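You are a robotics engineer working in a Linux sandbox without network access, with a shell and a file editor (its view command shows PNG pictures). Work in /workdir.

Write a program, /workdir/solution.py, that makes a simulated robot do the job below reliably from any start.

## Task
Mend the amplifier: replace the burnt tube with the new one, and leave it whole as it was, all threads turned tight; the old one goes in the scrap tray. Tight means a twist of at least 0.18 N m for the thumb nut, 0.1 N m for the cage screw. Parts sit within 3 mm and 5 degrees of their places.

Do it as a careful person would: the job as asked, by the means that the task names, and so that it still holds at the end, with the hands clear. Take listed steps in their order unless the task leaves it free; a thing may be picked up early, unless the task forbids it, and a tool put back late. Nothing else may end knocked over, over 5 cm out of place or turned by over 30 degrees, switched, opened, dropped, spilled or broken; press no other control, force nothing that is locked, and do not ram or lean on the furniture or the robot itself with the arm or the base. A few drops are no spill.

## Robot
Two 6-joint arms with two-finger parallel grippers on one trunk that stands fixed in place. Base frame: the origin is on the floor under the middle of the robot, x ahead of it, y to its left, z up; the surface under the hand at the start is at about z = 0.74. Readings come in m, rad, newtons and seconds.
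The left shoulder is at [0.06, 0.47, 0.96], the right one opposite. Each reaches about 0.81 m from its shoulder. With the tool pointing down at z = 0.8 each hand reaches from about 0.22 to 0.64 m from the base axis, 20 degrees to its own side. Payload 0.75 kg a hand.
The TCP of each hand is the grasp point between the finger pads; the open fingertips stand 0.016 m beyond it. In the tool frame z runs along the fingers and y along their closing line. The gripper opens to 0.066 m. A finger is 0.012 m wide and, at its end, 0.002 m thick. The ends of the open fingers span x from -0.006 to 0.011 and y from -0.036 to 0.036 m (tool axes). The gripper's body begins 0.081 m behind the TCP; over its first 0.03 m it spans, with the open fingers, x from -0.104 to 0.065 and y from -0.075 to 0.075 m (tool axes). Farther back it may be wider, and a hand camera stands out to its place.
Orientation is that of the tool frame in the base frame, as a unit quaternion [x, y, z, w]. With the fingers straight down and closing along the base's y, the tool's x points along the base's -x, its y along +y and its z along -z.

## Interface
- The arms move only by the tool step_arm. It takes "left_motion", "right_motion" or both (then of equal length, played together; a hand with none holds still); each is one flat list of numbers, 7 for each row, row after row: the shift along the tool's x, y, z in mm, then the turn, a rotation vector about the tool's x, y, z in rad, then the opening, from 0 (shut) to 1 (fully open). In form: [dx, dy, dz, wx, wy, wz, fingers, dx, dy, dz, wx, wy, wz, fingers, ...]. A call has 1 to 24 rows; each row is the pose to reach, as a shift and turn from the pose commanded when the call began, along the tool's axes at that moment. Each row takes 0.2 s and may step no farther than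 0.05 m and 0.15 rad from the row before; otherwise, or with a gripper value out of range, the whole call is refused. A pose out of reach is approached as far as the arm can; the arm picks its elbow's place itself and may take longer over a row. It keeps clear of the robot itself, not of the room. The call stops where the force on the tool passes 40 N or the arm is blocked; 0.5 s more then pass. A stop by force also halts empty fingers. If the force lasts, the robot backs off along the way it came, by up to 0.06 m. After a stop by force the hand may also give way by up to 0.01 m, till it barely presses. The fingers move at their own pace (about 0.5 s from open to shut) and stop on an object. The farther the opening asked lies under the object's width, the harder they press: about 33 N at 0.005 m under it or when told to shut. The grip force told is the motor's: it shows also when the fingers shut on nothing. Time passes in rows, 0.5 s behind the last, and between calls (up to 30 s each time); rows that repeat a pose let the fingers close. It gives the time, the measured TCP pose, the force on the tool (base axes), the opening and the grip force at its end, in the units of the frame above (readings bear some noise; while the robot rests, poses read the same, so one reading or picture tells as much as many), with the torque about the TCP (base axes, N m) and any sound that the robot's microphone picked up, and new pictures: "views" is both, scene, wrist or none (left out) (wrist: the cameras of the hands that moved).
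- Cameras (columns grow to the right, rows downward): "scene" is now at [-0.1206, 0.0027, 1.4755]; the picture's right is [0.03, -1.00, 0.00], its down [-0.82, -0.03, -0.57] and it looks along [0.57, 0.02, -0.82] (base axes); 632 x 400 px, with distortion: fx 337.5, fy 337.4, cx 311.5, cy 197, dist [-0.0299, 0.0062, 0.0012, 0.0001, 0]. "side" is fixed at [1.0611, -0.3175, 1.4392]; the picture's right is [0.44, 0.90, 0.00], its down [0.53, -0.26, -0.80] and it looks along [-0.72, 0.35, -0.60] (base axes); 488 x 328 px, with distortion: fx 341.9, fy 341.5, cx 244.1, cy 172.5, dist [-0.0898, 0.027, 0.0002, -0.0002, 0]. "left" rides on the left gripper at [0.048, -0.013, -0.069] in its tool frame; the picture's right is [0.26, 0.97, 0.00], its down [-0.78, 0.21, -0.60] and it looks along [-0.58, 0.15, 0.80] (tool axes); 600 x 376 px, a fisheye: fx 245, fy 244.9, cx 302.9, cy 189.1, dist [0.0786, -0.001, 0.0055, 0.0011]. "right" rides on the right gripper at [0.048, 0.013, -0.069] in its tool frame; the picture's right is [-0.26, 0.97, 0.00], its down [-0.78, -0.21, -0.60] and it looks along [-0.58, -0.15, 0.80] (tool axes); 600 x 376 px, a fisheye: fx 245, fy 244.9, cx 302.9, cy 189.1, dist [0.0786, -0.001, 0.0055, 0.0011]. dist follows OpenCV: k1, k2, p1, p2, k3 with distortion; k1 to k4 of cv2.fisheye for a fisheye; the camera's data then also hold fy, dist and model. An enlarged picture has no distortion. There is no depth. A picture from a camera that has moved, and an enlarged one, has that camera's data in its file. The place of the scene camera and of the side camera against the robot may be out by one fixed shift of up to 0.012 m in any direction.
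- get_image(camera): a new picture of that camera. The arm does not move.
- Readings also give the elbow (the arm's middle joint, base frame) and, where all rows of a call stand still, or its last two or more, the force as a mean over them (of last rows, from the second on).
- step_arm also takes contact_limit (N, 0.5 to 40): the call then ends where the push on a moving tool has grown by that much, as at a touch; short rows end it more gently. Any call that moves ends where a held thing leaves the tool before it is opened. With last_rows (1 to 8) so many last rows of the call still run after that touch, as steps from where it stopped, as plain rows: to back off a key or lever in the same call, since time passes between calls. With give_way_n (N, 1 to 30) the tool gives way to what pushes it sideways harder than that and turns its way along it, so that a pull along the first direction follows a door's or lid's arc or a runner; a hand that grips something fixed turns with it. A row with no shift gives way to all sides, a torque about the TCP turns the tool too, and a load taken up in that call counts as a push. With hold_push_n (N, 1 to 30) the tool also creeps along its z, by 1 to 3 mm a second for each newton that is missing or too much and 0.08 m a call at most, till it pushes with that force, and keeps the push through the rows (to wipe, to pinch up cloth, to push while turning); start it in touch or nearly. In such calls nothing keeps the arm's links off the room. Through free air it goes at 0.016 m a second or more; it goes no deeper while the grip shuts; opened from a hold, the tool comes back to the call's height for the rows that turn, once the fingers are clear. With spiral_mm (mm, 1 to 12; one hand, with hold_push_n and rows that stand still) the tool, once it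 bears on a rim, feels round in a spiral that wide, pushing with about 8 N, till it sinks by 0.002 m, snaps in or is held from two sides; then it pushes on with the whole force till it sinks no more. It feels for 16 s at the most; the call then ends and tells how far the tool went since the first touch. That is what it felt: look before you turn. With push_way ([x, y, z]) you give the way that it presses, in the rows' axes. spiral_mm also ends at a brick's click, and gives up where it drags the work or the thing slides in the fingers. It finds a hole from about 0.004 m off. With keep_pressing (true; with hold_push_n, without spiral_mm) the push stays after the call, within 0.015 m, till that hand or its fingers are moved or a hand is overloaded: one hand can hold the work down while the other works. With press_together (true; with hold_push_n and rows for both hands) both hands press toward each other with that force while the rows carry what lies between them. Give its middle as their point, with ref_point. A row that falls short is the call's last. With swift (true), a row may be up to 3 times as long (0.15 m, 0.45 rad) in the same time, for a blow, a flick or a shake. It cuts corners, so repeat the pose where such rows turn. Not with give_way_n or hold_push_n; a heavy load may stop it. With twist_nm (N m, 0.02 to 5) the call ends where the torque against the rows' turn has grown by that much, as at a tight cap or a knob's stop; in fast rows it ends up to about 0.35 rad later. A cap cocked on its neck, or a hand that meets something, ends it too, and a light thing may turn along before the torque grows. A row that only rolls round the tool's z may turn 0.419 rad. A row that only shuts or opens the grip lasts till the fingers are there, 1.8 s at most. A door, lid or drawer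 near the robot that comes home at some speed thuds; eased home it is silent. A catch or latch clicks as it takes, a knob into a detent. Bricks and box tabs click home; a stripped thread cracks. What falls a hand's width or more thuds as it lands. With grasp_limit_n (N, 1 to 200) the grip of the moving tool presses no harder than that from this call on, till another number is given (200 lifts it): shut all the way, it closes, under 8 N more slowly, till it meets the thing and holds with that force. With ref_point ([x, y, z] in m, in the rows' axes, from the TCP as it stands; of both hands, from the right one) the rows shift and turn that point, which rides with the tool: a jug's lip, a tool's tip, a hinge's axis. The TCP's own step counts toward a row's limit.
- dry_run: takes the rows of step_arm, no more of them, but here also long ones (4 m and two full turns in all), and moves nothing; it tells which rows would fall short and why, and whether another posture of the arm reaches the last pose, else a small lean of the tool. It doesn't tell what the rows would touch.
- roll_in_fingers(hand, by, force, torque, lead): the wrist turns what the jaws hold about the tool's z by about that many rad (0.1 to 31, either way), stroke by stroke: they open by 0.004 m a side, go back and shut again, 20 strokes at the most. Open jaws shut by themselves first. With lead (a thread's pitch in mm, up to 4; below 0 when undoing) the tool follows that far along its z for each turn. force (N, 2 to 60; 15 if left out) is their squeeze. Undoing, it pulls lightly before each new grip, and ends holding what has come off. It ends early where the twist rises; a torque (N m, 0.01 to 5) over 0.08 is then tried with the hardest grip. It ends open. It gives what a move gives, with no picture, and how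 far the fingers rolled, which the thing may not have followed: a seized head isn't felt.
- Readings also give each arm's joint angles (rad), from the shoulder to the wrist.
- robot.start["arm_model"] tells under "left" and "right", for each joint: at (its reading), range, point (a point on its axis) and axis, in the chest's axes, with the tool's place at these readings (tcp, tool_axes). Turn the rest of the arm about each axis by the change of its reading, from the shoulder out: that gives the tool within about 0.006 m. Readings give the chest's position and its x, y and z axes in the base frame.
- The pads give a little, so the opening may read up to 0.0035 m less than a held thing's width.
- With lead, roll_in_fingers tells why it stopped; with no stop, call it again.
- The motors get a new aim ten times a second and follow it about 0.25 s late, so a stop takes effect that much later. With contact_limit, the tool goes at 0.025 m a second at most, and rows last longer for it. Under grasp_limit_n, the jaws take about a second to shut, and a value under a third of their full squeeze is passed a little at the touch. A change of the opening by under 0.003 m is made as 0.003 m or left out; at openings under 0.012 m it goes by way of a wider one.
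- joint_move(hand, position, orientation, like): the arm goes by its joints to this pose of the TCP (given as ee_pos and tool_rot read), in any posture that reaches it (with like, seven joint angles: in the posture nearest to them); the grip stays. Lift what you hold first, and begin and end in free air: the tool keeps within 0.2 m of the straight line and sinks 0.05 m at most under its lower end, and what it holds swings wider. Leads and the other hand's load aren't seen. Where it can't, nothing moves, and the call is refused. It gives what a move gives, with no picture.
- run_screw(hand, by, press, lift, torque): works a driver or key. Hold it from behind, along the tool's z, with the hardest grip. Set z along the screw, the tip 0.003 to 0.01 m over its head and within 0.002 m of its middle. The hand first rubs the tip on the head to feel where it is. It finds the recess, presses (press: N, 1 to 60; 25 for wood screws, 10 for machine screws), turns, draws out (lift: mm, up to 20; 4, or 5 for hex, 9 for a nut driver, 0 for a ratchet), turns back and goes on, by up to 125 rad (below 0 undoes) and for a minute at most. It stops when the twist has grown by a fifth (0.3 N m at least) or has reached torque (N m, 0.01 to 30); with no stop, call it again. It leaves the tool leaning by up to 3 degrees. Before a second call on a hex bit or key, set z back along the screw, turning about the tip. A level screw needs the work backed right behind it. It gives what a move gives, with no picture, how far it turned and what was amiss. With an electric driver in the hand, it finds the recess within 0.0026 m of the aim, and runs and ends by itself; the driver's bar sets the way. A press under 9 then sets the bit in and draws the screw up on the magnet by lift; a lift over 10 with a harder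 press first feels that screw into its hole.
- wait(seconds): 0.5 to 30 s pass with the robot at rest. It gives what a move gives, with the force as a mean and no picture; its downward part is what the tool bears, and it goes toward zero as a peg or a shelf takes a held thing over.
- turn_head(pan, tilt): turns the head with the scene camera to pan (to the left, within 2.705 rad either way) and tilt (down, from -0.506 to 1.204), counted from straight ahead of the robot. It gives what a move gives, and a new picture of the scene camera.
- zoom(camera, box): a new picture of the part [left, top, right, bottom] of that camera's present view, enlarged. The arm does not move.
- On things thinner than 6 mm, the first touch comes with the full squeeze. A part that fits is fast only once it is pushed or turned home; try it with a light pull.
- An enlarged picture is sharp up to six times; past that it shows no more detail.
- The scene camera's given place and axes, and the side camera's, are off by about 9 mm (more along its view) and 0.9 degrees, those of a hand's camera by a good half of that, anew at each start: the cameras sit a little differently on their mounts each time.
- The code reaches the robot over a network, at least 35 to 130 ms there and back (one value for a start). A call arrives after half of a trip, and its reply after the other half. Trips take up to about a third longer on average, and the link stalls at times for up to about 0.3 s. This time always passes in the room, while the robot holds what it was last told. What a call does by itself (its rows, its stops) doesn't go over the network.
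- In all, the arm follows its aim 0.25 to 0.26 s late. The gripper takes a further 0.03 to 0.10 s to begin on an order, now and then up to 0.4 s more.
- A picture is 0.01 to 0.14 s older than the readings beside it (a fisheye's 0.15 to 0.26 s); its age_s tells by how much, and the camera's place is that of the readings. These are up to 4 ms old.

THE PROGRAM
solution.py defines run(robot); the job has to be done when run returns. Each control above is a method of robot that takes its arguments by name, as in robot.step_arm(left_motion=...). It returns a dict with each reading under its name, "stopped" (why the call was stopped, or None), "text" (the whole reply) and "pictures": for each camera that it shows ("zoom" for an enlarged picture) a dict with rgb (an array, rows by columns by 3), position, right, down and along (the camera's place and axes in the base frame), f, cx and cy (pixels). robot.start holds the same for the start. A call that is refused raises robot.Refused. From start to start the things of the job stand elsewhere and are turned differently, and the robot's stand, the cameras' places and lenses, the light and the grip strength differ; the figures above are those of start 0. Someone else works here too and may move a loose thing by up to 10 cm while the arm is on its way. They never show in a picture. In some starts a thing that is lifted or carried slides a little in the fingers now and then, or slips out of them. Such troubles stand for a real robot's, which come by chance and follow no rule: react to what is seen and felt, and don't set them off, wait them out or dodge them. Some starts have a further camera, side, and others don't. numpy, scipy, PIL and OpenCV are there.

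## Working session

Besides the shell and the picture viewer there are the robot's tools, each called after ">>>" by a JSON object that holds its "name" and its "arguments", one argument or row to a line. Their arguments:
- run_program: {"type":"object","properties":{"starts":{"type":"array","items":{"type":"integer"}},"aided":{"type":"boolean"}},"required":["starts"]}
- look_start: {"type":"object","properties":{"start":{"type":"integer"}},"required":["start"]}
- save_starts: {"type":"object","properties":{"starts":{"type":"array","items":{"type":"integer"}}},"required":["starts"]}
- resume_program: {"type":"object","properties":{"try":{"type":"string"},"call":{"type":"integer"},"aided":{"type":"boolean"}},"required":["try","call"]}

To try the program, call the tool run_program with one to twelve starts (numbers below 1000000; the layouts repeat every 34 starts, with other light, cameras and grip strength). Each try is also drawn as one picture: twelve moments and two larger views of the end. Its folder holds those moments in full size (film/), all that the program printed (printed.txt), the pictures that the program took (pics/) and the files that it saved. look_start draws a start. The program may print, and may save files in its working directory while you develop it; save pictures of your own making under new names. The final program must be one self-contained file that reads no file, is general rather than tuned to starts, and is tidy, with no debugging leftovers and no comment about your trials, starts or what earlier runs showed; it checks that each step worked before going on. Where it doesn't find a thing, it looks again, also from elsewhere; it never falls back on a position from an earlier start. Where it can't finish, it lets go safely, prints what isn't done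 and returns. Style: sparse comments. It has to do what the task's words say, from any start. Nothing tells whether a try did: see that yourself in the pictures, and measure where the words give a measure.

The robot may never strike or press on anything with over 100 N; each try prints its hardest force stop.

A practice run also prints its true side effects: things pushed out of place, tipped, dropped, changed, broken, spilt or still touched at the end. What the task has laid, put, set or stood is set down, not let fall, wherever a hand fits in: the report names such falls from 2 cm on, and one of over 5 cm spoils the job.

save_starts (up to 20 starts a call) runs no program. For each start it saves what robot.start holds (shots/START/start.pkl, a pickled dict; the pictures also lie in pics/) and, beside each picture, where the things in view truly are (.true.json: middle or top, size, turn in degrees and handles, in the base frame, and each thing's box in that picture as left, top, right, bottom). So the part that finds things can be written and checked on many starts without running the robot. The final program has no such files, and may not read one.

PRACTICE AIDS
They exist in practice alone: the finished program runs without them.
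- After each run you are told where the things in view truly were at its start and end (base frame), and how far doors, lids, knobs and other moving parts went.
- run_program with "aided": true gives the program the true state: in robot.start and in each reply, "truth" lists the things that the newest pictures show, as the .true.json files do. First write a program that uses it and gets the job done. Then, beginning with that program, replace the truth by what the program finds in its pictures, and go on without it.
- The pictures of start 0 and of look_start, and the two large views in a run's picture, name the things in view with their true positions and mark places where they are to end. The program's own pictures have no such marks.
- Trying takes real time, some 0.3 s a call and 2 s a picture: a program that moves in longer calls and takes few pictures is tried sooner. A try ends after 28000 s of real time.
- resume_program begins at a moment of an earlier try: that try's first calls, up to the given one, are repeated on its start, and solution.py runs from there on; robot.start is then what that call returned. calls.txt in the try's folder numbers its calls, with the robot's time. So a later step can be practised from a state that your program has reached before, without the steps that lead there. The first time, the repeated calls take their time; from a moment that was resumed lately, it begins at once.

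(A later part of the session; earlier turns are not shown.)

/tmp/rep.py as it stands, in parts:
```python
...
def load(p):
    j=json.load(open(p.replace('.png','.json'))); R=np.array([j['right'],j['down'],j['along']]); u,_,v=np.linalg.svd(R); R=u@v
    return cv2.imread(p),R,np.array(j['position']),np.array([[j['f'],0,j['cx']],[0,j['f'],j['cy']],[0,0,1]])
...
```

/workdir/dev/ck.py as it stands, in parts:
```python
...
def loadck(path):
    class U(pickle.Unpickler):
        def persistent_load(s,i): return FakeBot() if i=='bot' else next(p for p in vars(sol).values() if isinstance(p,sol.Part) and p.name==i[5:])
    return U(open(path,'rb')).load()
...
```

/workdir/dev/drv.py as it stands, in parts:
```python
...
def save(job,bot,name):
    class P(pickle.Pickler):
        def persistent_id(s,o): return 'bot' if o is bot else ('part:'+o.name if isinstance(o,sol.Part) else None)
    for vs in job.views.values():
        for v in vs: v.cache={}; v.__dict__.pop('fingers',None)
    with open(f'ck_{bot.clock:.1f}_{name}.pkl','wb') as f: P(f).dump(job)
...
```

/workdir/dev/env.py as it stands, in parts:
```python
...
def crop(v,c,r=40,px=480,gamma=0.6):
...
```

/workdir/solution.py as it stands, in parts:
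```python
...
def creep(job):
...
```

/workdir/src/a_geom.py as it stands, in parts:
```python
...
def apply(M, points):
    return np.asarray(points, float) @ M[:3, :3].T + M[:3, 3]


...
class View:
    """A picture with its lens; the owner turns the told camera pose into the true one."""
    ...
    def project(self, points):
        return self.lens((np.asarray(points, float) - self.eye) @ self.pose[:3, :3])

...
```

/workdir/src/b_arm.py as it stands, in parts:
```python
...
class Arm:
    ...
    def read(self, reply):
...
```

View /workdir/v/a.png

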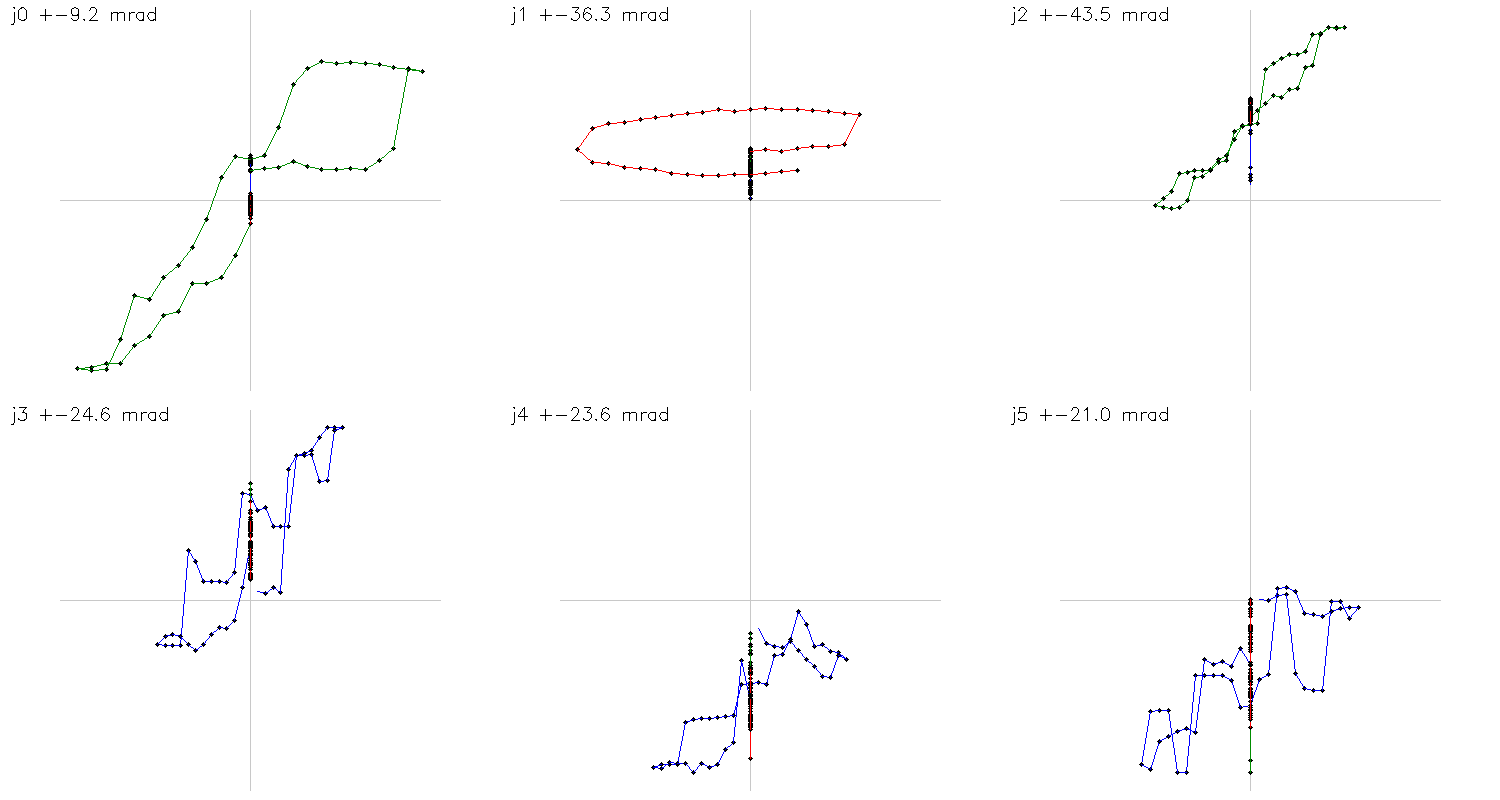

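```bash
cd /workdir && python -c "
import numpy as np
np.set_printoptions(linewidth=200,suppress=True)
d=np.load('runs/104_start589/creep.npy')*1000
J=np.array([[-0.51,0.03,-0.12,-0.07,-0.18,0],[-0.35,-0.04,0.13,-0.09,0.06,0],[0,-0.61,-0.41,0.1,-0.07,0],[0,0.72,0.72,-0.68,0.47,-0.01],[0,0.69,0.69,0.71,0.59,0.75],[-1,0,0,0.15,-0.66,0.66]])
for k in range(0,50): print(k,d[k,3].round(0),'q',d[k,6:].round(1),'tool',(J@d[k,6:]).round(1))
"; sed -n '/creep/p' runs/104_start589/log.txt | head -3; tail -135 runs/104_start589/log.txt | head -24 | cut -c1-150
```

```text
0 1.0 q [ 0.   0.   3.5  1.2 -3.5  0. ] tool [ 0.1  0.1 -1.1  0.1  1.2  2.5]
1 2.0 q [ 0.2  0.2  4.6  0.8 -5.4 -0.1] tool [ 0.3  0.1 -1.6  0.4  0.6  3.5]
2 3.0 q [-0.2  1.   5.2  1.6 -5.8  0.5] tool [ 0.4  0.2 -2.2  0.7  2.3  4.6]
3 4.0 q [ 0.   1.1  5.8  0.9 -5.9  0.6] tool [ 0.3  0.3 -2.6  1.6  2.4  4.4]
4 5.0 q [ 0.2  1.1  7.4 16.9 -5.2 -8.2] tool [-1.2 -1.  -1.7 -7.7  8.7  0.4]
5 6.0 q [-0.1  1.4 15.3 18.7 -6.3 -9.8] tool [-1.9 -0.1 -4.8 -3.5 13.7  0.6]
6 7.0 q [ -0.1   1.7  15.8  18.7  -7.4 -10. ] tool [-1.8 -0.1 -5.1 -3.5 13.5  1.2]
7 8.0 q [ -0.2   1.9  20.2  18.9  -8.3 -10.1] tool [-2.1  0.4 -7.  -0.7 16.2  1.8]
8 9.0 q [-0.4  1.9 20.4 15.4 -9.5 -0.2] tool [-1.6  0.8 -7.3  1.1 20.5  8.9]
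9 10.0 q [-0.2  2.  20.4 15.4 -9.6 -0.2] tool [-1.6  0.7 -7.4  1.1 20.6  8.7]
10 11.0 q [ 0.3  2.3 20.4 21.9 -6.9 -2. ] tool [-2.8  0.1 -7.1 -1.7 25.7  6.2]
11 12.0 q [ 0.2  2.4 20.9 22.3 -7.5 -0.9] tool [-2.8  0.1 -7.2 -1.9 26.8  7.5]
12 11.0 q [ 0.1  2.7 20.4 22.3 -6.5 -0.9] tool [-2.8  0.1 -7.3 -1.6 27.3  7. ]
13 10.0 q [-0.1  3.2 19.9 22.4 -6.4 -1. ] tool [-2.7  0.1 -7.5 -1.6 27.3  7. ]
14 9.0 q [-0.1  3.2 20.  21.  -5.6 -1.3] tool [-2.7  0.3 -7.7 -0.1 26.8  6.1]
15 8.0 q [-0.4  3.  20.4 19.4 -5.8 -1.9] tool [-2.5  0.6 -7.8  0.9 25.1  5.9]
16 7.0 q [-0.4  3.3 19.7 19.  -3.1 -1.6] tool [-2.8  0.7 -8.   2.3 26.3  4.2]
17 6.0 q [-0.6  3.7 18.8 18.7 -1.4 -1.5] tool [-2.9  0.7 -8.   2.7 26.8  3.4]
18 5.0 q [-0.7  3.5 18.3  9.5 -4.9  1. ] tool [-1.5  1.3 -8.3  6.9 19.6  6. ]
19 4.0 q [-0.3  3.2 19.   9.6 -6.8  1.4] tool [-1.5  1.2 -8.3  6.3 19.1  7.2]
20 3.0 q [-0.3  3.3 19.1  9.6 -6.9  1.3] tool [-1.4  1.2 -8.4  6.4 19.2  7.2]
21 2.0 q [ -0.3   3.4  19.3  12.  -10.5  -8.2] tool [-1.   0.8 -8.1  3.4 11.9  3.6]
22 1.0 q [ -0.3   3.6  19.2  11.6 -10.2  -8.8] tool [-1.   0.8 -8.2  3.8 11.3  2.9]
23 0.0 q [ -0.8   3.8  19.5  13.6 -10.3 -11.6] tool [-0.9  0.8 -8.2  2.8 10.9  1.9]
24 -1.0 q [ -0.9   4.4  19.3  13.8 -10.5 -11.9] tool [-0.8  0.8 -8.5  2.9 11.1  2. ]
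25 -2.0 q [ -0.7   4.8  18.9   3.5 -14.4  -9. ] tool [ 0.6  1.4 -9.3  8.   3.6  4.8]
26 -3.0 q [ -0.4   4.7  18.8   2.3 -14.5  -8.3] tool [ 0.6  1.3 -9.3  8.6  3.   4.9]
27 -4.0 q [ -0.3   4.8  18.6   2.4 -14.6  -8.3] tool [ 0.5  1.2 -9.3  8.5  3.   4.9]
28 -5.0 q [ -0.3   4.9  18.7   2.3 -14.7  -8.3] tool [ 0.5  1.2 -9.4  8.6  3.   4.9]
29 -6.0 q [ -0.3   5.1  18.7   2.3 -14.8  -8.4] tool [ 0.6  1.2 -9.5  8.7  3.1  4.9]
30 -7.0 q [ -0.5   5.4  18.7   5.  -14.8 -19. ] tool [ 0.5  1.1 -9.4  7.2 -2.8 -1.5]
31 -8.0 q [ -0.7   5.5  19.1   6.4 -15.2 -19.1] tool [ 0.5  1.  -9.5  6.4 -1.7 -0.8]
32 -9.0 q [  1.7   5.2  19.7  -5.9 -20.4 -12.2] tool [  1.    1.1 -10.4  12.5  -8.2   2.8]
33 -10.0 q [  1.8   5.2  19.9  -5.9 -20.4 -12.2] tool [  0.9   1.  -10.5  12.6  -8.1   2.7]
34 -11.0 q [  1.9   5.3  20.   -5.9 -20.5 -12.3] tool [  0.9   1.  -10.6  12.7  -8.1   2.7]
35 -12.0 q [  1.9   5.3  20.   -5.7 -20.8 -18.2] tool [  0.9   1.  -10.5  12.5 -12.6  -1. ]
36 -11.0 q [  1.8   5.4  20.2  -4.7 -20.9 -18.8] tool [  0.9   1.  -10.6  12.  -12.1  -1. ]
37 -10.0 q [  1.7   5.6  19.8  -4.5 -20.2 -15.7] tool [  0.9   1.  -10.6  12.1  -9.3   0.6]
38 -9.0 q [  1.9   5.8  19.6  -4.7 -20.3 -15.1] tool [  0.9   0.9 -10.6  12.1  -9.2   0.9]
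39 -8.0 q [  2.    5.7  19.4  -5.7 -20.3 -14.6] tool [  0.9   0.9 -10.6  12.6  -9.6   0.9]
40 -7.0 q [  2.2   5.5  19.7  -6.6 -21.5 -14.2] tool [  1.    0.9 -10.6  12.7 -10.6   1.7]
41 -6.0 q [  2.    5.8  19.5  -5.7 -20.3 -14.6] tool [  0.9   0.9 -10.7  12.7  -9.6   0.9]
42 -5.0 q [  1.9   5.8  20.2  -4.5 -20.9  -6.5] tool [  0.8   0.9 -10.8  12.   -2.4   6.9]
43 -4.0 q [  2.    5.9  19.9  -3.6 -20.4  -7.2] tool [  0.7   0.8 -10.7  11.5  -2.2   6.2]
44 -3.0 q [  1.7   6.   19.5  -3.6 -18.6  -6.8] tool [  0.6   0.9 -10.7  12.1  -1.1   5.5]
45 -2.0 q [  1.4   6.2  19.1  -2.6 -17.6  -7.3] tool [  0.5   0.9 -10.7  11.8  -0.3   5. ]
46 -1.0 q [ 1.5  6.3 19.1  1.6 -7.6 -5.4] tool [ -1.6   1.1 -11.   13.7  10.1   0.2]
47 0.0 q [  1.5   6.5  18.8   7.2 -12.6  -7.1] tool [ -1.    0.3 -10.1   7.5   9.8   3.2]
48 0.0 q [  1.5   6.6  20.4   8.2 -15.4 -10.4] tool [ -0.9   0.2 -10.5   6.8   7.7   3. ]
49 0.0 q [  1.6   6.1  22.    8.3 -15.8 -10.7] tool [ -1.    0.4 -10.8   7.3   8.    3. ]
23 1071.5 l  n=1 tip=[406.3 -51.1 996.9] tilt=[  0.3 -42.6] q6=-1.058 bend=1.01 w=13.7 sq=33 F=[ 3.6 -3.5  2.6] stops so far: 1, the hardest at 40 N
24 1072.4 l  n=1 tip=[406.4 -51.1 996.4] tilt=[  0.4 -42.6] q6=-1.058 bend=1.01 w=13.7 sq=33 F=[ 4.2 -3.   2.5] stops so far: 1, the hardest at 40 N
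25 1073.1 l  n=1 tip=[406.6 -51.  995.8] tilt=[  0.3 -42.6] q6=-1.057 bend=1.01 w=13.7 sq=34 F=[ 3.8 -2.4  1.6] stops so far: 1, the hardest at 40 N
26 1073.9 l  n=1 tip=[406.5 -51.  995.4] tilt=[  0.3 -42.6] q6=-1.057 bend=1.01 w=13.7 sq=33 F=[ 2.8 -1.7  1.5] stops so far: 1, the hardest at 40 N
27 1074.7 l  n=1 tip=[404.8 -52.3 996.5] tilt=[ -0.1 -42.9] q6=-1.066 bend=1.01 w=13.7 sq=33 F=[ 3.5 -3.6  1.8] stops so far: 1, the hardest at 40 N
28 1075.6 l  n=1 tip=[404.  -51.4 993.3] tilt=[ -0.3 -42.8] q6=-1.067 bend=1.02 w=13.7 sq=33 F=[ 5.4 -4.8  0.9] stops so far: 1, the hardest at 40 N
29 1076.3 l  n=1 tip=[404.1 -51.4 993. ] tilt=[ -0.2 -42.8] q6=-1.068 bend=1.02 w=13.7 sq=33 F=[ 4.6 -3.3 -0.2] stops so far: 1, the hardest at 40 N
30 1077.1 l  n=1 tip=[403.7 -50.8 991.2] tilt=[ -0.3 -42.7] q6=-1.068 bend=1.02 w=13.7 sq=33 F=[ 5.9 -5.4  2.4] stops so far: 1, the hardest at 40 N
31 1077.9 l  n=1 tip=[404.3 -50.5 990.8] tilt=[ -0.2 -42.6] q6=-1.058 bend=1.02 w=13.7 sq=33 F=[-3.   4.1 -3.9] stops so far: 1, the hardest at 40 N
32 1078.7 l  n=1 tip=[404.2 -50.5 990.7] tilt=[ -0.2 -42.6] q6=-1.058 bend=1.02 w=13.7 sq=33 F=[-1.2  3.  -2.6] stops so far: 1, the hardest at 40 N
33 1079.4 l  n=1 tip=[403.  -51.2 991. ] tilt=[ -0.5 -42.7] q6=-1.060 bend=1.02 w=13.7 sq=34 F=[-6.1  3.8 -3.9] stops so far: 1, the hardest at 40 N
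34 1080.2 l  n=1 tip=[403.  -51.2 990.9] tilt=[ -0.5 -42.7] q6=-1.058 bend=1.02 w=13.7 sq=33 F=[-4.6  3.1 -4.2] stops so far: 1, the hardest at 40 N
35 1081.0 l  n=1 tip=[403.  -51.1 990.8] tilt=[ -0.5 -42.7] q6=-1.058 bend=1.02 w=13.7 sq=33 F=[-5.2  4.3 -3.5] stops so far: 1, the hardest at 40 N
36 1081.7 l  n=1 tip=[403.1 -51.2 990.7] tilt=[ -0.5 -42.7] q6=-1.059 bend=1.02 w=13.7 sq=33 F=[-4.7  3.1 -3.9] stops so far: 1, the hardest at 40 N
37 1082.5 l  n=1 tip=[403.1 -50.9 990.4] tilt=[ -0.5 -42.6] q6=-1.059 bend=1.02 w=13.7 sq=33 F=[-1.   0.3 -3.8] stops so far: 1, the hardest at 40 N
38 1083.3 l  n=1 tip=[403.4 -50.6 990.3] tilt=[ -0.5 -42.6] q6=-1.059 bend=1.02 w=13.7 sq=33 F=[-6.1  6.2 -5.5] stops so far: 1, the hardest at 40 N
39 1084.0 l  n=1 tip=[402.9 -50.5 990.1] tilt=[ -0.6 -42.6] q6=-1.059 bend=1.02 w=13.7 sq=33 F=[-11.3  10.3  -7.7] stops so far: 1, the hardest at 40 
40 1084.8 l  n=1 tip=[402.9 -50.5 990.2] tilt=[ -0.6 -42.5] q6=-1.059 bend=1.02 w=13.7 sq=33 F=[-15.   14.9  -8.6] stops so far: 1, the hardest at 40 
41 1085.6 l  n=1 tip=[404.3 -49.8 989.7] tilt=[ -0.3 -42.4] q6=-1.057 bend=1.02 w=13.7 sq=33 F=[-2.3  3.5 -3.2] stops so far: 1, the hardest at 40 N
42 1086.4 l  n=1 tip=[404.4 -49.9 989.7] tilt=[ -0.2 -42.4] q6=-1.056 bend=1.02 w=13.7 sq=33 F=[-2.   3.6 -3.4] stops so far: 1, the hardest at 40 N
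43 1087.2 l  n=1 tip=[404.4 -49.9 989.6] tilt=[ -0.2 -42.4] q6=-1.056 bend=1.02 w=13.7 sq=33 F=[ 1.2 -0.1 -2.8] stops so far: 1, the hardest at 40 N
44 1088.0 l  n=1 tip=[404.9 -50.4 990. ] tilt=[ -0.1 -42.5] q6=-1.066 bend=1.02 w=13.7 sq=33 F=[ 0.7  0.6 -1.2] stops so far: 1, the hardest at 40 N
45 1088.8 l  n=1 tip=[404.9 -50.4 989.9] tilt=[ -0.1 -42.5] q6=-1.066 bend=1.02 w=13.7 sq=33 F=[-0.5  0.1 -1.6] stops so far: 1, the hardest at 40 N
46 1089.5 l  n=1 tip=[405.  -50.4 989.8] tilt=[ -0.1 -42.5] q6=-1.069 bend=1.02 w=13.7 sq=33 F=[-3.1  2.4 -3. ] stops so far: 1, the hardest at 40 N
```

```bash
cd /workdir && python -c "
import numpy as np
np.set_printoptions(linewidth=200,suppress=True)
d=np.load('runs/104_start589/creep.npy')*1000
J=np.array([[-0.51,0.03,-0.12,-0.07,-0.18,0],[-0.35,-0.04,0.13,-0.09,0.06,0],[0,-0.61,-0.41,0.1,-0.07,0],[0,0.72,0.72,-0.68,0.47,-0.01],[0,0.69,0.69,0.71,0.59,0.75],[-1,0,0,0.15,-0.66,0.66]])
for k in list(range(48,96,2))+list(range(96,len(d))): print(k,d[k,:3].round(0),'q',d[k,6:].round(0),'tool',(J@d[k,6:]).round(1)[:3])
"
```

```text
48 [1. 0. 2.] q [  2.   7.  20.   8. -15. -10.] tool [ -0.9   0.2 -10.5]
50 [2. 0. 5.] q [  2.   6.  24.   4. -14. -11.] tool [ -1.4   0.9 -12.3]
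52 [4. 0. 9.] q [  1.   7.  25.   5. -13. -10.] tool [ -1.5   1.3 -13.2]
54 [ 5.  0. 13.] q [  2.   7.  30.  10.  -8. -12.] tool [ -3.5   1.7 -15. ]
56 [ 6.  0. 16.] q [  2.   7.  38.  14. -13. -18.] tool [ -4.    1.9 -17.4]
58 [ 8.  0. 20.] q [  6.   7.  40.   3. -15.  -3.] tool [ -5.4   1.5 -18.9]
60 [ 8.  0. 20.] q [  6.   7.  39.   5. -13.  -3.] tool [ -5.8   1.4 -18.9]
62 [ 6.  0. 16.] q [  7.   7.  38.   5. -12.  -3.] tool [ -5.9   1.3 -18.7]
64 [ 5.  0. 13.] q [ 7.  7. 34.  4. -9. -4.] tool [ -5.9   0.9 -17.3]
66 [4. 0. 9.] q [  7.   7.  33.   3. -11.  -3.] tool [ -5.4   0.8 -17. ]
68 [2. 0. 5.] q [  6.   7.  31.   7. -13.  -6.] tool [ -4.6   0.3 -15.6]
70 [1. 0. 2.] q [ 2.  8. 18.  6. -7. -1.] tool [ -2.2   0.2 -11.1]
72 [-1.  0. -2.] q [ 2.  8. 17.  3. -9. -0.] tool [ -1.4   0.3 -11.1]
74 [-2.  0. -5.] q [-1.  8.  9.  3. -6. -0.] tool [ 0.6  0.5 -8.1]
76 [-4.  0. -9.] q [-3.  9.  7.  3. -4. -3.] tool [ 1.7  1.1 -7.6]
78 [ -5.   0. -13.] q [-5.  9.  7. 10. -8. -9.] tool [ 2.7  0.8 -6.6]
80 [ -6.   0. -16.] q [-7.  9.  6. 10. -8. -9.] tool [ 3.8  1.4 -6.5]
82 [ -8.   0. -20.] q [-8.  9.  0.  6. -6. -5.] tool [ 5.   1.7 -4.7]
84 [ -8.   0. -20.] q [-8.  9. -2.  3. -6. -0.] tool [ 5.5  1.6 -4.2]
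86 [ -6.   0. -16.] q [-8. 10. -2.  3. -8. -1.] tool [ 5.8  1.4 -4.2]
88 [ -5.   0. -13.] q [ -7.   9.   5.   5. -14.  -5.] tool [ 5.3  1.3 -6. ]
90 [-4.  0. -9.] q [ -5.  10.   7.   7. -14.  -7.] tool [ 4.2  1.  -7.1]
92 [-2.  0. -5.] q [ -4.   9.  10.   9. -15.  -8.] tool [ 3.1  0.6 -7.6]
94 [-1.  0. -2.] q [ -3.   9.  17.   8. -15.  -9.] tool [  1.9   1.2 -10.8]
96 [0. 3. 0.] q [ -1.  10.  18.   7. -15. -10.] tool [  0.7   0.8 -11.6]
97 [0. 6. 0.] q [ -0.   9.  23.   8. -20. -12.] tool [  0.7   0.8 -12.7]
98 [0. 9. 0.] q [ -0.  10.  22.   7. -16.  -9.] tool [  0.    1.  -13.3]
99 [ 0. 12.  0.] q [ -0.  10.  22.   7. -15.  -9.] tool [  0.    1.  -13.4]
100 [ 0. 15.  0.] q [ -0.  10.  22.   7. -15.  -9.] tool [  0.    0.9 -13.5]
101 [ 0. 18.  0.] q [  0.  11.  22.   7. -16.  -9.] tool [  0.    0.9 -13.6]
102 [ 0. 21.  0.] q [ -0.  16.  22.   7. -14. -11.] tool [ -0.1   0.7 -17.3]
103 [ 0. 18.  0.] q [  0.  16.  22.   7. -15. -12.] tool [ -0.    0.7 -17.4]
104 [ 0. 15.  0.] q [ -0.  17.  21.   7. -12. -12.] tool [ -0.3   0.7 -17.5]
105 [ 0. 12.  0.] q [ -0.  17.  21.   7. -12. -12.] tool [ -0.3   0.7 -17.5]
106 [0. 9. 0.] q [ -0.  17.  21.   8. -12.  -8.] tool [ -0.3   0.7 -17.6]
107 [0. 6. 0.] q [ -0.  17.  21.   6. -11.  -3.] tool [ -0.3   0.8 -17.7]
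108 [0. 3. 0.] q [-0. 17. 21.  3. -9. -3.] tool [ -0.4   1.2 -18.1]
109 [0. 0. 0.] q [ -0.  17.  21.   6.  -9. -13.] tool [ -0.7   1.  -17.8]
110 [ 0. -3.  0.] q [ -0.  17.  20.   6. -10.  -7.] tool [ -0.4   0.9 -17.4]
111 [ 0. -6.  0.] q [ -0.  17.  19.   5. -10.  -4.] tool [ -0.2   0.7 -17.1]
112 [ 0. -9.  0.] q [ -0.  17.  19.   3. -10.   0.] tool [ -0.    1.1 -17.1]
113 [  0. -12.   0.] q [  0.  17.  20.   9. -12. -11.] tool [ -0.4   0.2 -16.3]
114 [  0. -15.   0.] q [  0.  16.  20.  10. -13. -10.] tool [ -0.3   0.2 -16.1]
115 [  0. -18.   0.] q [  0.  16.  19.   9. -12.  -6.] tool [ -0.4   0.2 -15.8]
116 [  0. -21.   0.] q [ -0.  15.  19.   9. -11.  -9.] tool [ -0.3   0.5 -15.4]
117 [  0. -24.   0.] q [ -0.  15.  19.   9. -11.  -9.] tool [ -0.4   0.5 -15.2]
118 [  0. -27.   0.] q [-0. 15. 18.  9. -9. -8.] tool [ -0.7   0.4 -14.8]
119 [  0. -30.   0.] q [ -0.  14.  17.   5. -13.  -5.] tool [  0.5   0.5 -14.1]
120 [  0. -33.   0.] q [ -0.  10.  17.  11. -14. -13.] tool [  0.    0.1 -11. ]
121 [  0. -30.   0.] q [ -0.   7.  21.  13. -15. -14.] tool [ -0.3   0.5 -10.7]
122 [  0. -27.   0.] q [ -0.   7.  22.   5. -16.  -8.] tool [  0.2   1.3 -11.7]
123 [  0. -24.   0.] q [ -0.   6.  23.  10. -13. -10.] tool [ -0.8   1.2 -11.4]
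124 [  0. -21.   0.] q [ -0.   6.  23.  12. -13. -13.] tool [ -0.9   1.  -11. ]
125 [  0. -18.   0.] q [ -0.   6.  23.  10. -12. -10.] tool [ -0.9   1.1 -10.9]
126 [  0. -15.   0.] q [ -0.   5.  23.  10. -13.  -9.] tool [ -0.7   1.3 -10.6]
127 [  0. -12.   0.] q [ -0.   5.  23.  10. -16. -13.] tool [ -0.2   1.1 -10.3]
128 [ 0. -9.  0.] q [ -1.   5.  23.   9. -12. -12.] tool [ -0.7   1.6 -10.7]
129 [ 0. -6.  0.] q [ -0.   5.  23.   7. -12. -13.] tool [ -0.7   1.5 -10.6]
130 [ 0. -3.  0.] q [ -1.   5.  22.   5. -12.  -1.] tool [ -0.4   1.8 -10.7]
131 [0. 0. 0.] q [ -1.   5.  21.   5. -12.  -1.] tool [ -0.3   1.6 -10.5]
132 [0. 3. 0.] q [ -0.   5.  21.   4. -12.  -4.] tool [ -0.3   1.5 -10.4]
133 [0. 6. 0.] q [  0.   5.  21.   7. -16.  -9.] tool [ -0.1   0.9 -10.2]
134 [0. 9. 0.] q [ -0.   6.  21.   7. -12.  -7.] tool [ -0.6   1.2 -10.6]
```

```bash
cd /workdir && cat > /tmp/st.py <<'E'
import glob,re,ast,numpy as np
rows=[]
for f in sorted(glob.glob('runs/*/log.txt')):
    t=open(f).read()
    if '# tipped' not in t or '===== cageon' not in t: continue
    t=t[t.index('===== cageon'):].split('===== d0')[0]
    H=[];ev=[]
    for l in t.splitlines():
        if l.startswith('# heads'):
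            m=re.search(r'(\[\[.*?\]\])',l); H.append(np.array(ast.literal_eval(m[1])))
        elif l.startswith('# tipped') and 'True' in l: ev.append(len(H)-1)
    d=[h[1,0]-h[0,0] for h in H]
    s=f"{f[5:-8]} looks={len(H)} d0={d[1]:.1f} dmax={max(d[1:],key=abs):.1f}"
    for k in ev:
        if k+1<len(H): s+=f" | tip z={H[k][:,2]} before={H[k-1].tolist()} -> z={H[k+1][:,2]} d={d[k+1]:.1f}"
    print(s[:330])
E
python /tmp/st.py
```

```text
080_start344 looks=15 d0=-0.8 dmax=4.1
080_start351 looks=9 d0=0.2 dmax=2.5
080_start352 looks=12 d0=-0.1 dmax=2.5
080_start355 looks=13 d0=0.3 dmax=1.6
080_start358 looks=15 d0=-0.3 dmax=2.4
080_start360 looks=9 d0=-0.1 dmax=2.6
080_start364 looks=13 d0=-0.3 dmax=2.5
081_start351 looks=12 d0=-0.8 dmax=2.1
081_start367 looks=11 d0=0.7 dmax=1.0
081_start373 looks=11 d0=0.3 dmax=2.1
081_start414 looks=10 d0=0.2 dmax=2.4
081_start421 looks=11 d0=-0.2 dmax=2.6
081_start424 looks=15 d0=-0.2 dmax=-2.9 | tip z=[5.4 6. ] before=[[0.0, 0.3, 7.3], [0.2, 0.9, 8.3]] -> z=[ 8.6 13.9] d=-0.4
081_start425 looks=10 d0=-0.4 dmax=-2.2
081_start427 looks=13 d0=-0.3 dmax=2.3
088_start442 looks=9 d0=0.4 dmax=2.6
088_start443 looks=11 d0=-0.9 dmax=-0.9
088_start450 looks=14 d0=-0.2 dmax=2.6
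088_start452 looks=36 d0=-1.4 dmax=-1.6 | tip z=[6.5 7.1] before=[[-0.5, 1.2, 7.7], [-0.3, 1.4, 8.7]] -> z=[15.9 14.6] d=-0.9
088_start457 looks=9 d0=0.2 dmax=-1.9
088_start460 looks=13 d0=-0.2 dmax=2.3
088_start467 looks=11 d0=-0.3 dmax=0.8
088_start473 looks=10 d0=0.4 dmax=2.6
089_start511 looks=11 d0=-0.4 dmax=2.4
089_start514 looks=10 d0=0.1 dmax=2.9
089_start518 looks=13 d0=-0.2 dmax=2.8
089_start519 looks=12 d0=-0.5 dmax=-2.0
089_start521 looks=19 d0=-1.6 dmax=-1.7
089_start524 looks=9 d0=0.3 dmax=2.0
089_start525 looks=11 d0=0.0 dmax=-0.3
089_start531 looks=10 d0=0.2 dmax=2.7
089_start541 looks=16 d0=0.1 dmax=2.7
089_start555 looks=12 d0=-0.2 dmax=-3.0
090_start560 looks=11 d0=0.3 dmax=2.5
090_start561 looks=12 d0=-2.0 dmax=3.0
090_start562 looks=24 d0=-0.2 dmax=2.6
090_start564 looks=13 d0=0.1 dmax=2.4
090_start565 looks=10 d0=-0.2 dmax=2.7
090_start571 looks=11 d0=0.0 dmax=2.5
090_start575 looks=11 d0=0.5 dmax=2.7
090_start582 looks=12 d0=0.2 dmax=2.4
090_start586 looks=10 d0=-0.5 dmax=3.1
090_start589 looks=44 d0=1.3 dmax=-4.9 | tip z=[7.8 8. ] before=[[-0.7, 1.9, 8.1], [1.7, 3.3, 8.4]] -> z=[14.2 12.3] d=2.4 | tip z=[8.5 7.4] before=[[-0.3, 3.5, 8.1], [0.8, 3.2, 7.6]] -> z=[18.6 17.6] d=-0.2
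090_start592 looks=8 d0=0.1 dmax=2.2
090_start593 looks=9 d0=0.1 dmax=2.9
093_start595 looks=14 d0=0.0 dmax=2.5
093_start596 looks=20 d0=-2.1 dmax=2.4
093_start597 looks=15 d0=-0.1 dmax=2.6
093_start599 looks=10 d0=0.1 dmax=2.4
093_start616 looks=12 d0=0.7 dmax=2.3
093_start620 looks=11 d0=0.0 dmax=2.1
093_start623 looks=22 d0=2.3 dmax=3.7 | tip z=[11.2 11.2] before=[[1.6, -0.7, 14.0], [-0.9, 0.0, 13.3]] -> z=[19.5 18. ] d=-1.9
093_start626 looks=11 d0=-0.5 dmax=1.9
093_start627 looks=14 d0=1.8 dmax=2.2
093_start630 looks=12 d0=-0.6 dmax=1.9
103_start452 looks=12 d0=-0.9 dmax=2.9 | tip z=[3.5 3.3] before=[[0.3, 0.2, 8.2], [0.2, 0.5, 9.9]] -> z=[7.9 9. ] d=0.5
103_start521 looks=38 d0=-2.9 dmax=6.2 | tip z=[13.5 15.6] before=[[1.1, 0.0, 15.4], [-0.8, 1.0, 16.1]] -> z=[47.1 44.2] d=-0.7
103_start596 looks=21 d0=-2.5 dmax=-2.6
103_start640 looks=11 d0=0.0 dmax=2.5
103_start646 looks=10 d0=-0.0 dmax=2.5
103_start647 looks=11 d0=-0.2 dmax=2.3
103_start650 looks=8 d0=-0.5 dmax=2.6
```

```bash
cd /workdir && cat > /tmp/seq.py <<'E'
import glob,json,sys,os
from PIL import Image
r=sys.argv[1]
out=[]
for f in sorted(glob.glob(f'runs/{r}/pics/*_zoom.json'),key=lambda f:int(os.path.basename(f).split('_')[0])):
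    j=json.load(open(f)); n=int(os.path.basename(f).split('_')[0])
    if j['position'][2]>1.35: out.append(n)
print(out)
E
python /tmp/seq.py 102_start646; python /tmp/seq.py 102_start650; cat runs/102_start646/printed.txt runs/102_start650/printed.txt | cut -c1-150
```

```text
[62, 63, 200, 215, 327, 386, 507, 512, 634, 653, 658, 666, 669, 674, 677, 681, 684, 687, 690, 694, 698, 704, 707, 710, 713, 716, 719, 727, 730, 734, 737, 740, 743, 746, 749, 753, 757]
[62, 63, 185, 201, 360, 422, 481, 486, 606, 625, 630, 635, 638, 644, 647, 650, 653, 656, 659, 663, 666, 670, 673, 677, 680, 683, 687, 691, 694, 698, 701, 704, 707, 711, 714, 717, 720, 723, 726, 730, 733, 737, 740, 743, 746, 749, 753, 757, 760, 763, 766, 769, 774, 777, 781, 785, 788, 796, 802, 809, 812, 816, 819, 822, 825, 828, 831, 834, 837, 841, 846, 849, 852, 855, 858, 861, 864, 867, 871, 874, 878, 881, 885, 888, 891, 894, 897, 900, 904, 907, 911, 915, 918, 921, 924, 928, 932, 935, 938, 941, 944, 947, 951, 954, 957]
plug the new tube in: the right hand did not get hold
tighten the right cage screw: a cage screw does not stand in its hole
tighten the right cage screw: a cage screw does not stand in its hole
tighten the right cage screw: a cage screw does not stand in its hole
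tighten the right cage screw: a cage screw does not stand in its hole
tighten the right cage screw: a cage screw does not stand in its hole
tighten the right cage screw: a cage screw does not stand in its hole
Not done: tighten the right cage screw
take the thumb nut off: something has slipped out of the left hand
put the cage back: the cage does not go down on its pins
tighten the left cage screw: a cage screw does not stand in its hole
tighten the left cage screw: a cage screw does not stand in its hole
tighten the left cage screw: a cage screw does not stand in its hole
tighten the left cage screw: a cage screw does not stand in its hole
tighten the left cage screw: a cage screw does not stand in its hole
tighten the left cage screw: a cage screw does not stand in its hole
Not done: tighten the left cage screw; tighten the right cage screw
```

```bash
cd /workdir && rm -f v/a.png && cat > /tmp/hs.py <<'E'
exec(open('/workdir/dev/ck.py').read())
import sys,json
from PIL import Image, ImageDraw
def load(r,n):
    j=json.load(open(f'runs/{r}/pics/{n:03d}_zoom.json')); j['rgb']=np.array(Image.open(f'runs/{r}/pics/{n:03d}_zoom.png').convert('RGB')); return View(j)
def heads(r,ns,holes,cols=14,S=130):
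    m=Image.new('RGB',(cols*S,2*S*((len(ns)+cols-1)//cols)))
    for k,n in enumerate(ns):
        v=load(r,n); im=Image.fromarray(v.rgb).point(lambda v:int(255*(v/255)**0.6))
        for s,h in enumerate(holes):
            u,w=v.project(np.array([h])+Z*0.008)[0]; c=im.crop((int(u-40),int(w-40),int(u+40),int(w+40))).resize((S,S),Image.BICUBIC); ImageDraw.Draw(c).text((2,2),str(n),fill=(255,255,0)); m.paste(c,((k%cols)*S,(2*(k//cols)+s)*S))
    m.save('v/a.png')
E
python - <<'E'
exec(open('/tmp/hs.py').read())
job=loadck(_g.glob('runs/103_start646/ck_*_p4.pkl')[0]); holes=apply(job.head_error,job.holes)
heads('102_start646',[658, 666, 669, 674, 677, 681, 684, 687, 690, 694, 698, 704, 707, 710, 713, 716, 719, 727, 730, 734, 737, 740, 743, 746, 749, 753, 757],holes,9,200)
E
```

```text
(no output)
```

View /workdir/v/a.png

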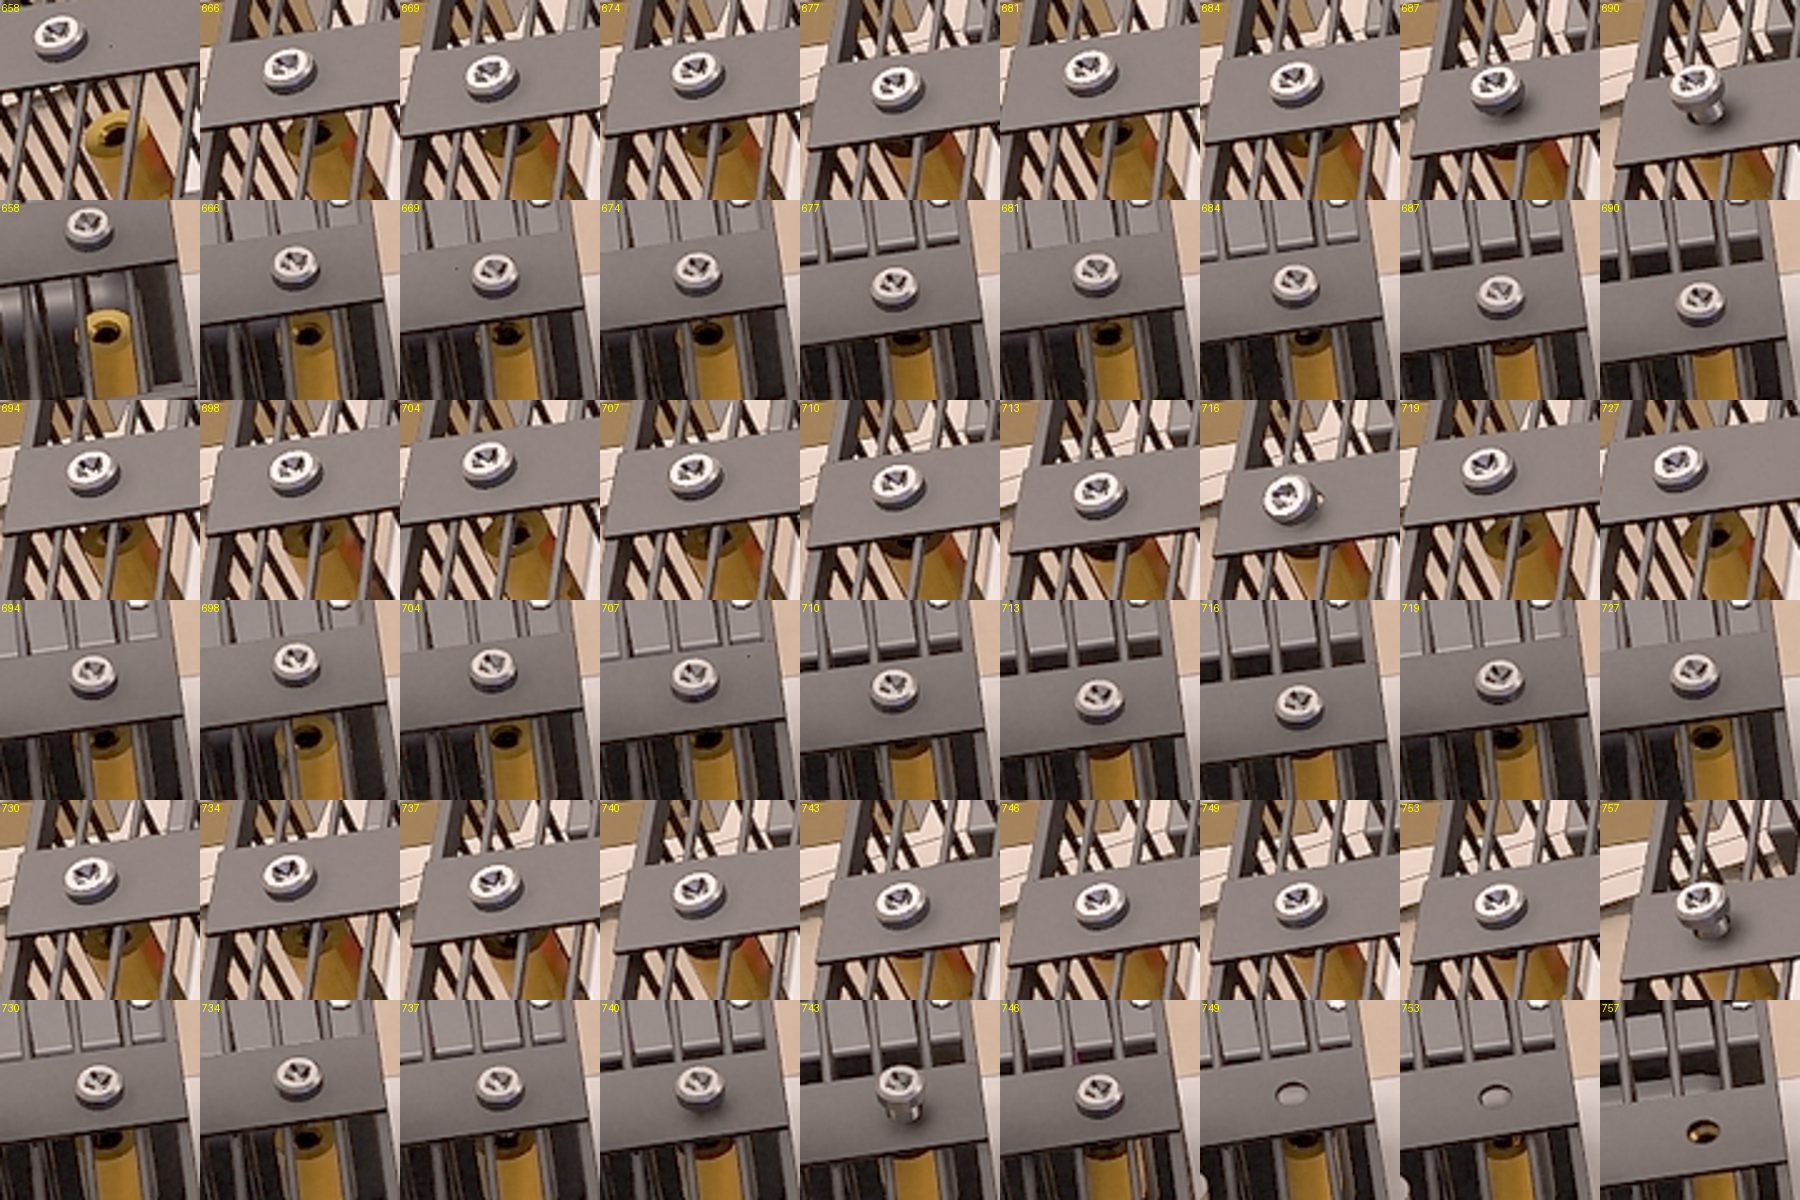

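```bash
cd /workdir && rm -f v/a.png && python - <<'E'
exec(open('/tmp/hs.py').read())
job=loadck(_g.glob('runs/103_start650/ck_*_p4.pkl')[0]); holes=apply(job.head_error,job.holes)
heads('102_start650',[630, 635, 638, 644, 647, 650, 653, 656, 659, 663, 666, 670, 673, 677, 680, 683, 687, 691, 694, 698, 701, 704, 707, 711, 714, 717, 720, 723, 726, 730, 733, 737, 740, 743, 746, 749, 753, 757, 760, 763, 766, 769, 774, 777, 781, 785, 788, 796],holes,12,155)
E
```

```text
(no output)
```

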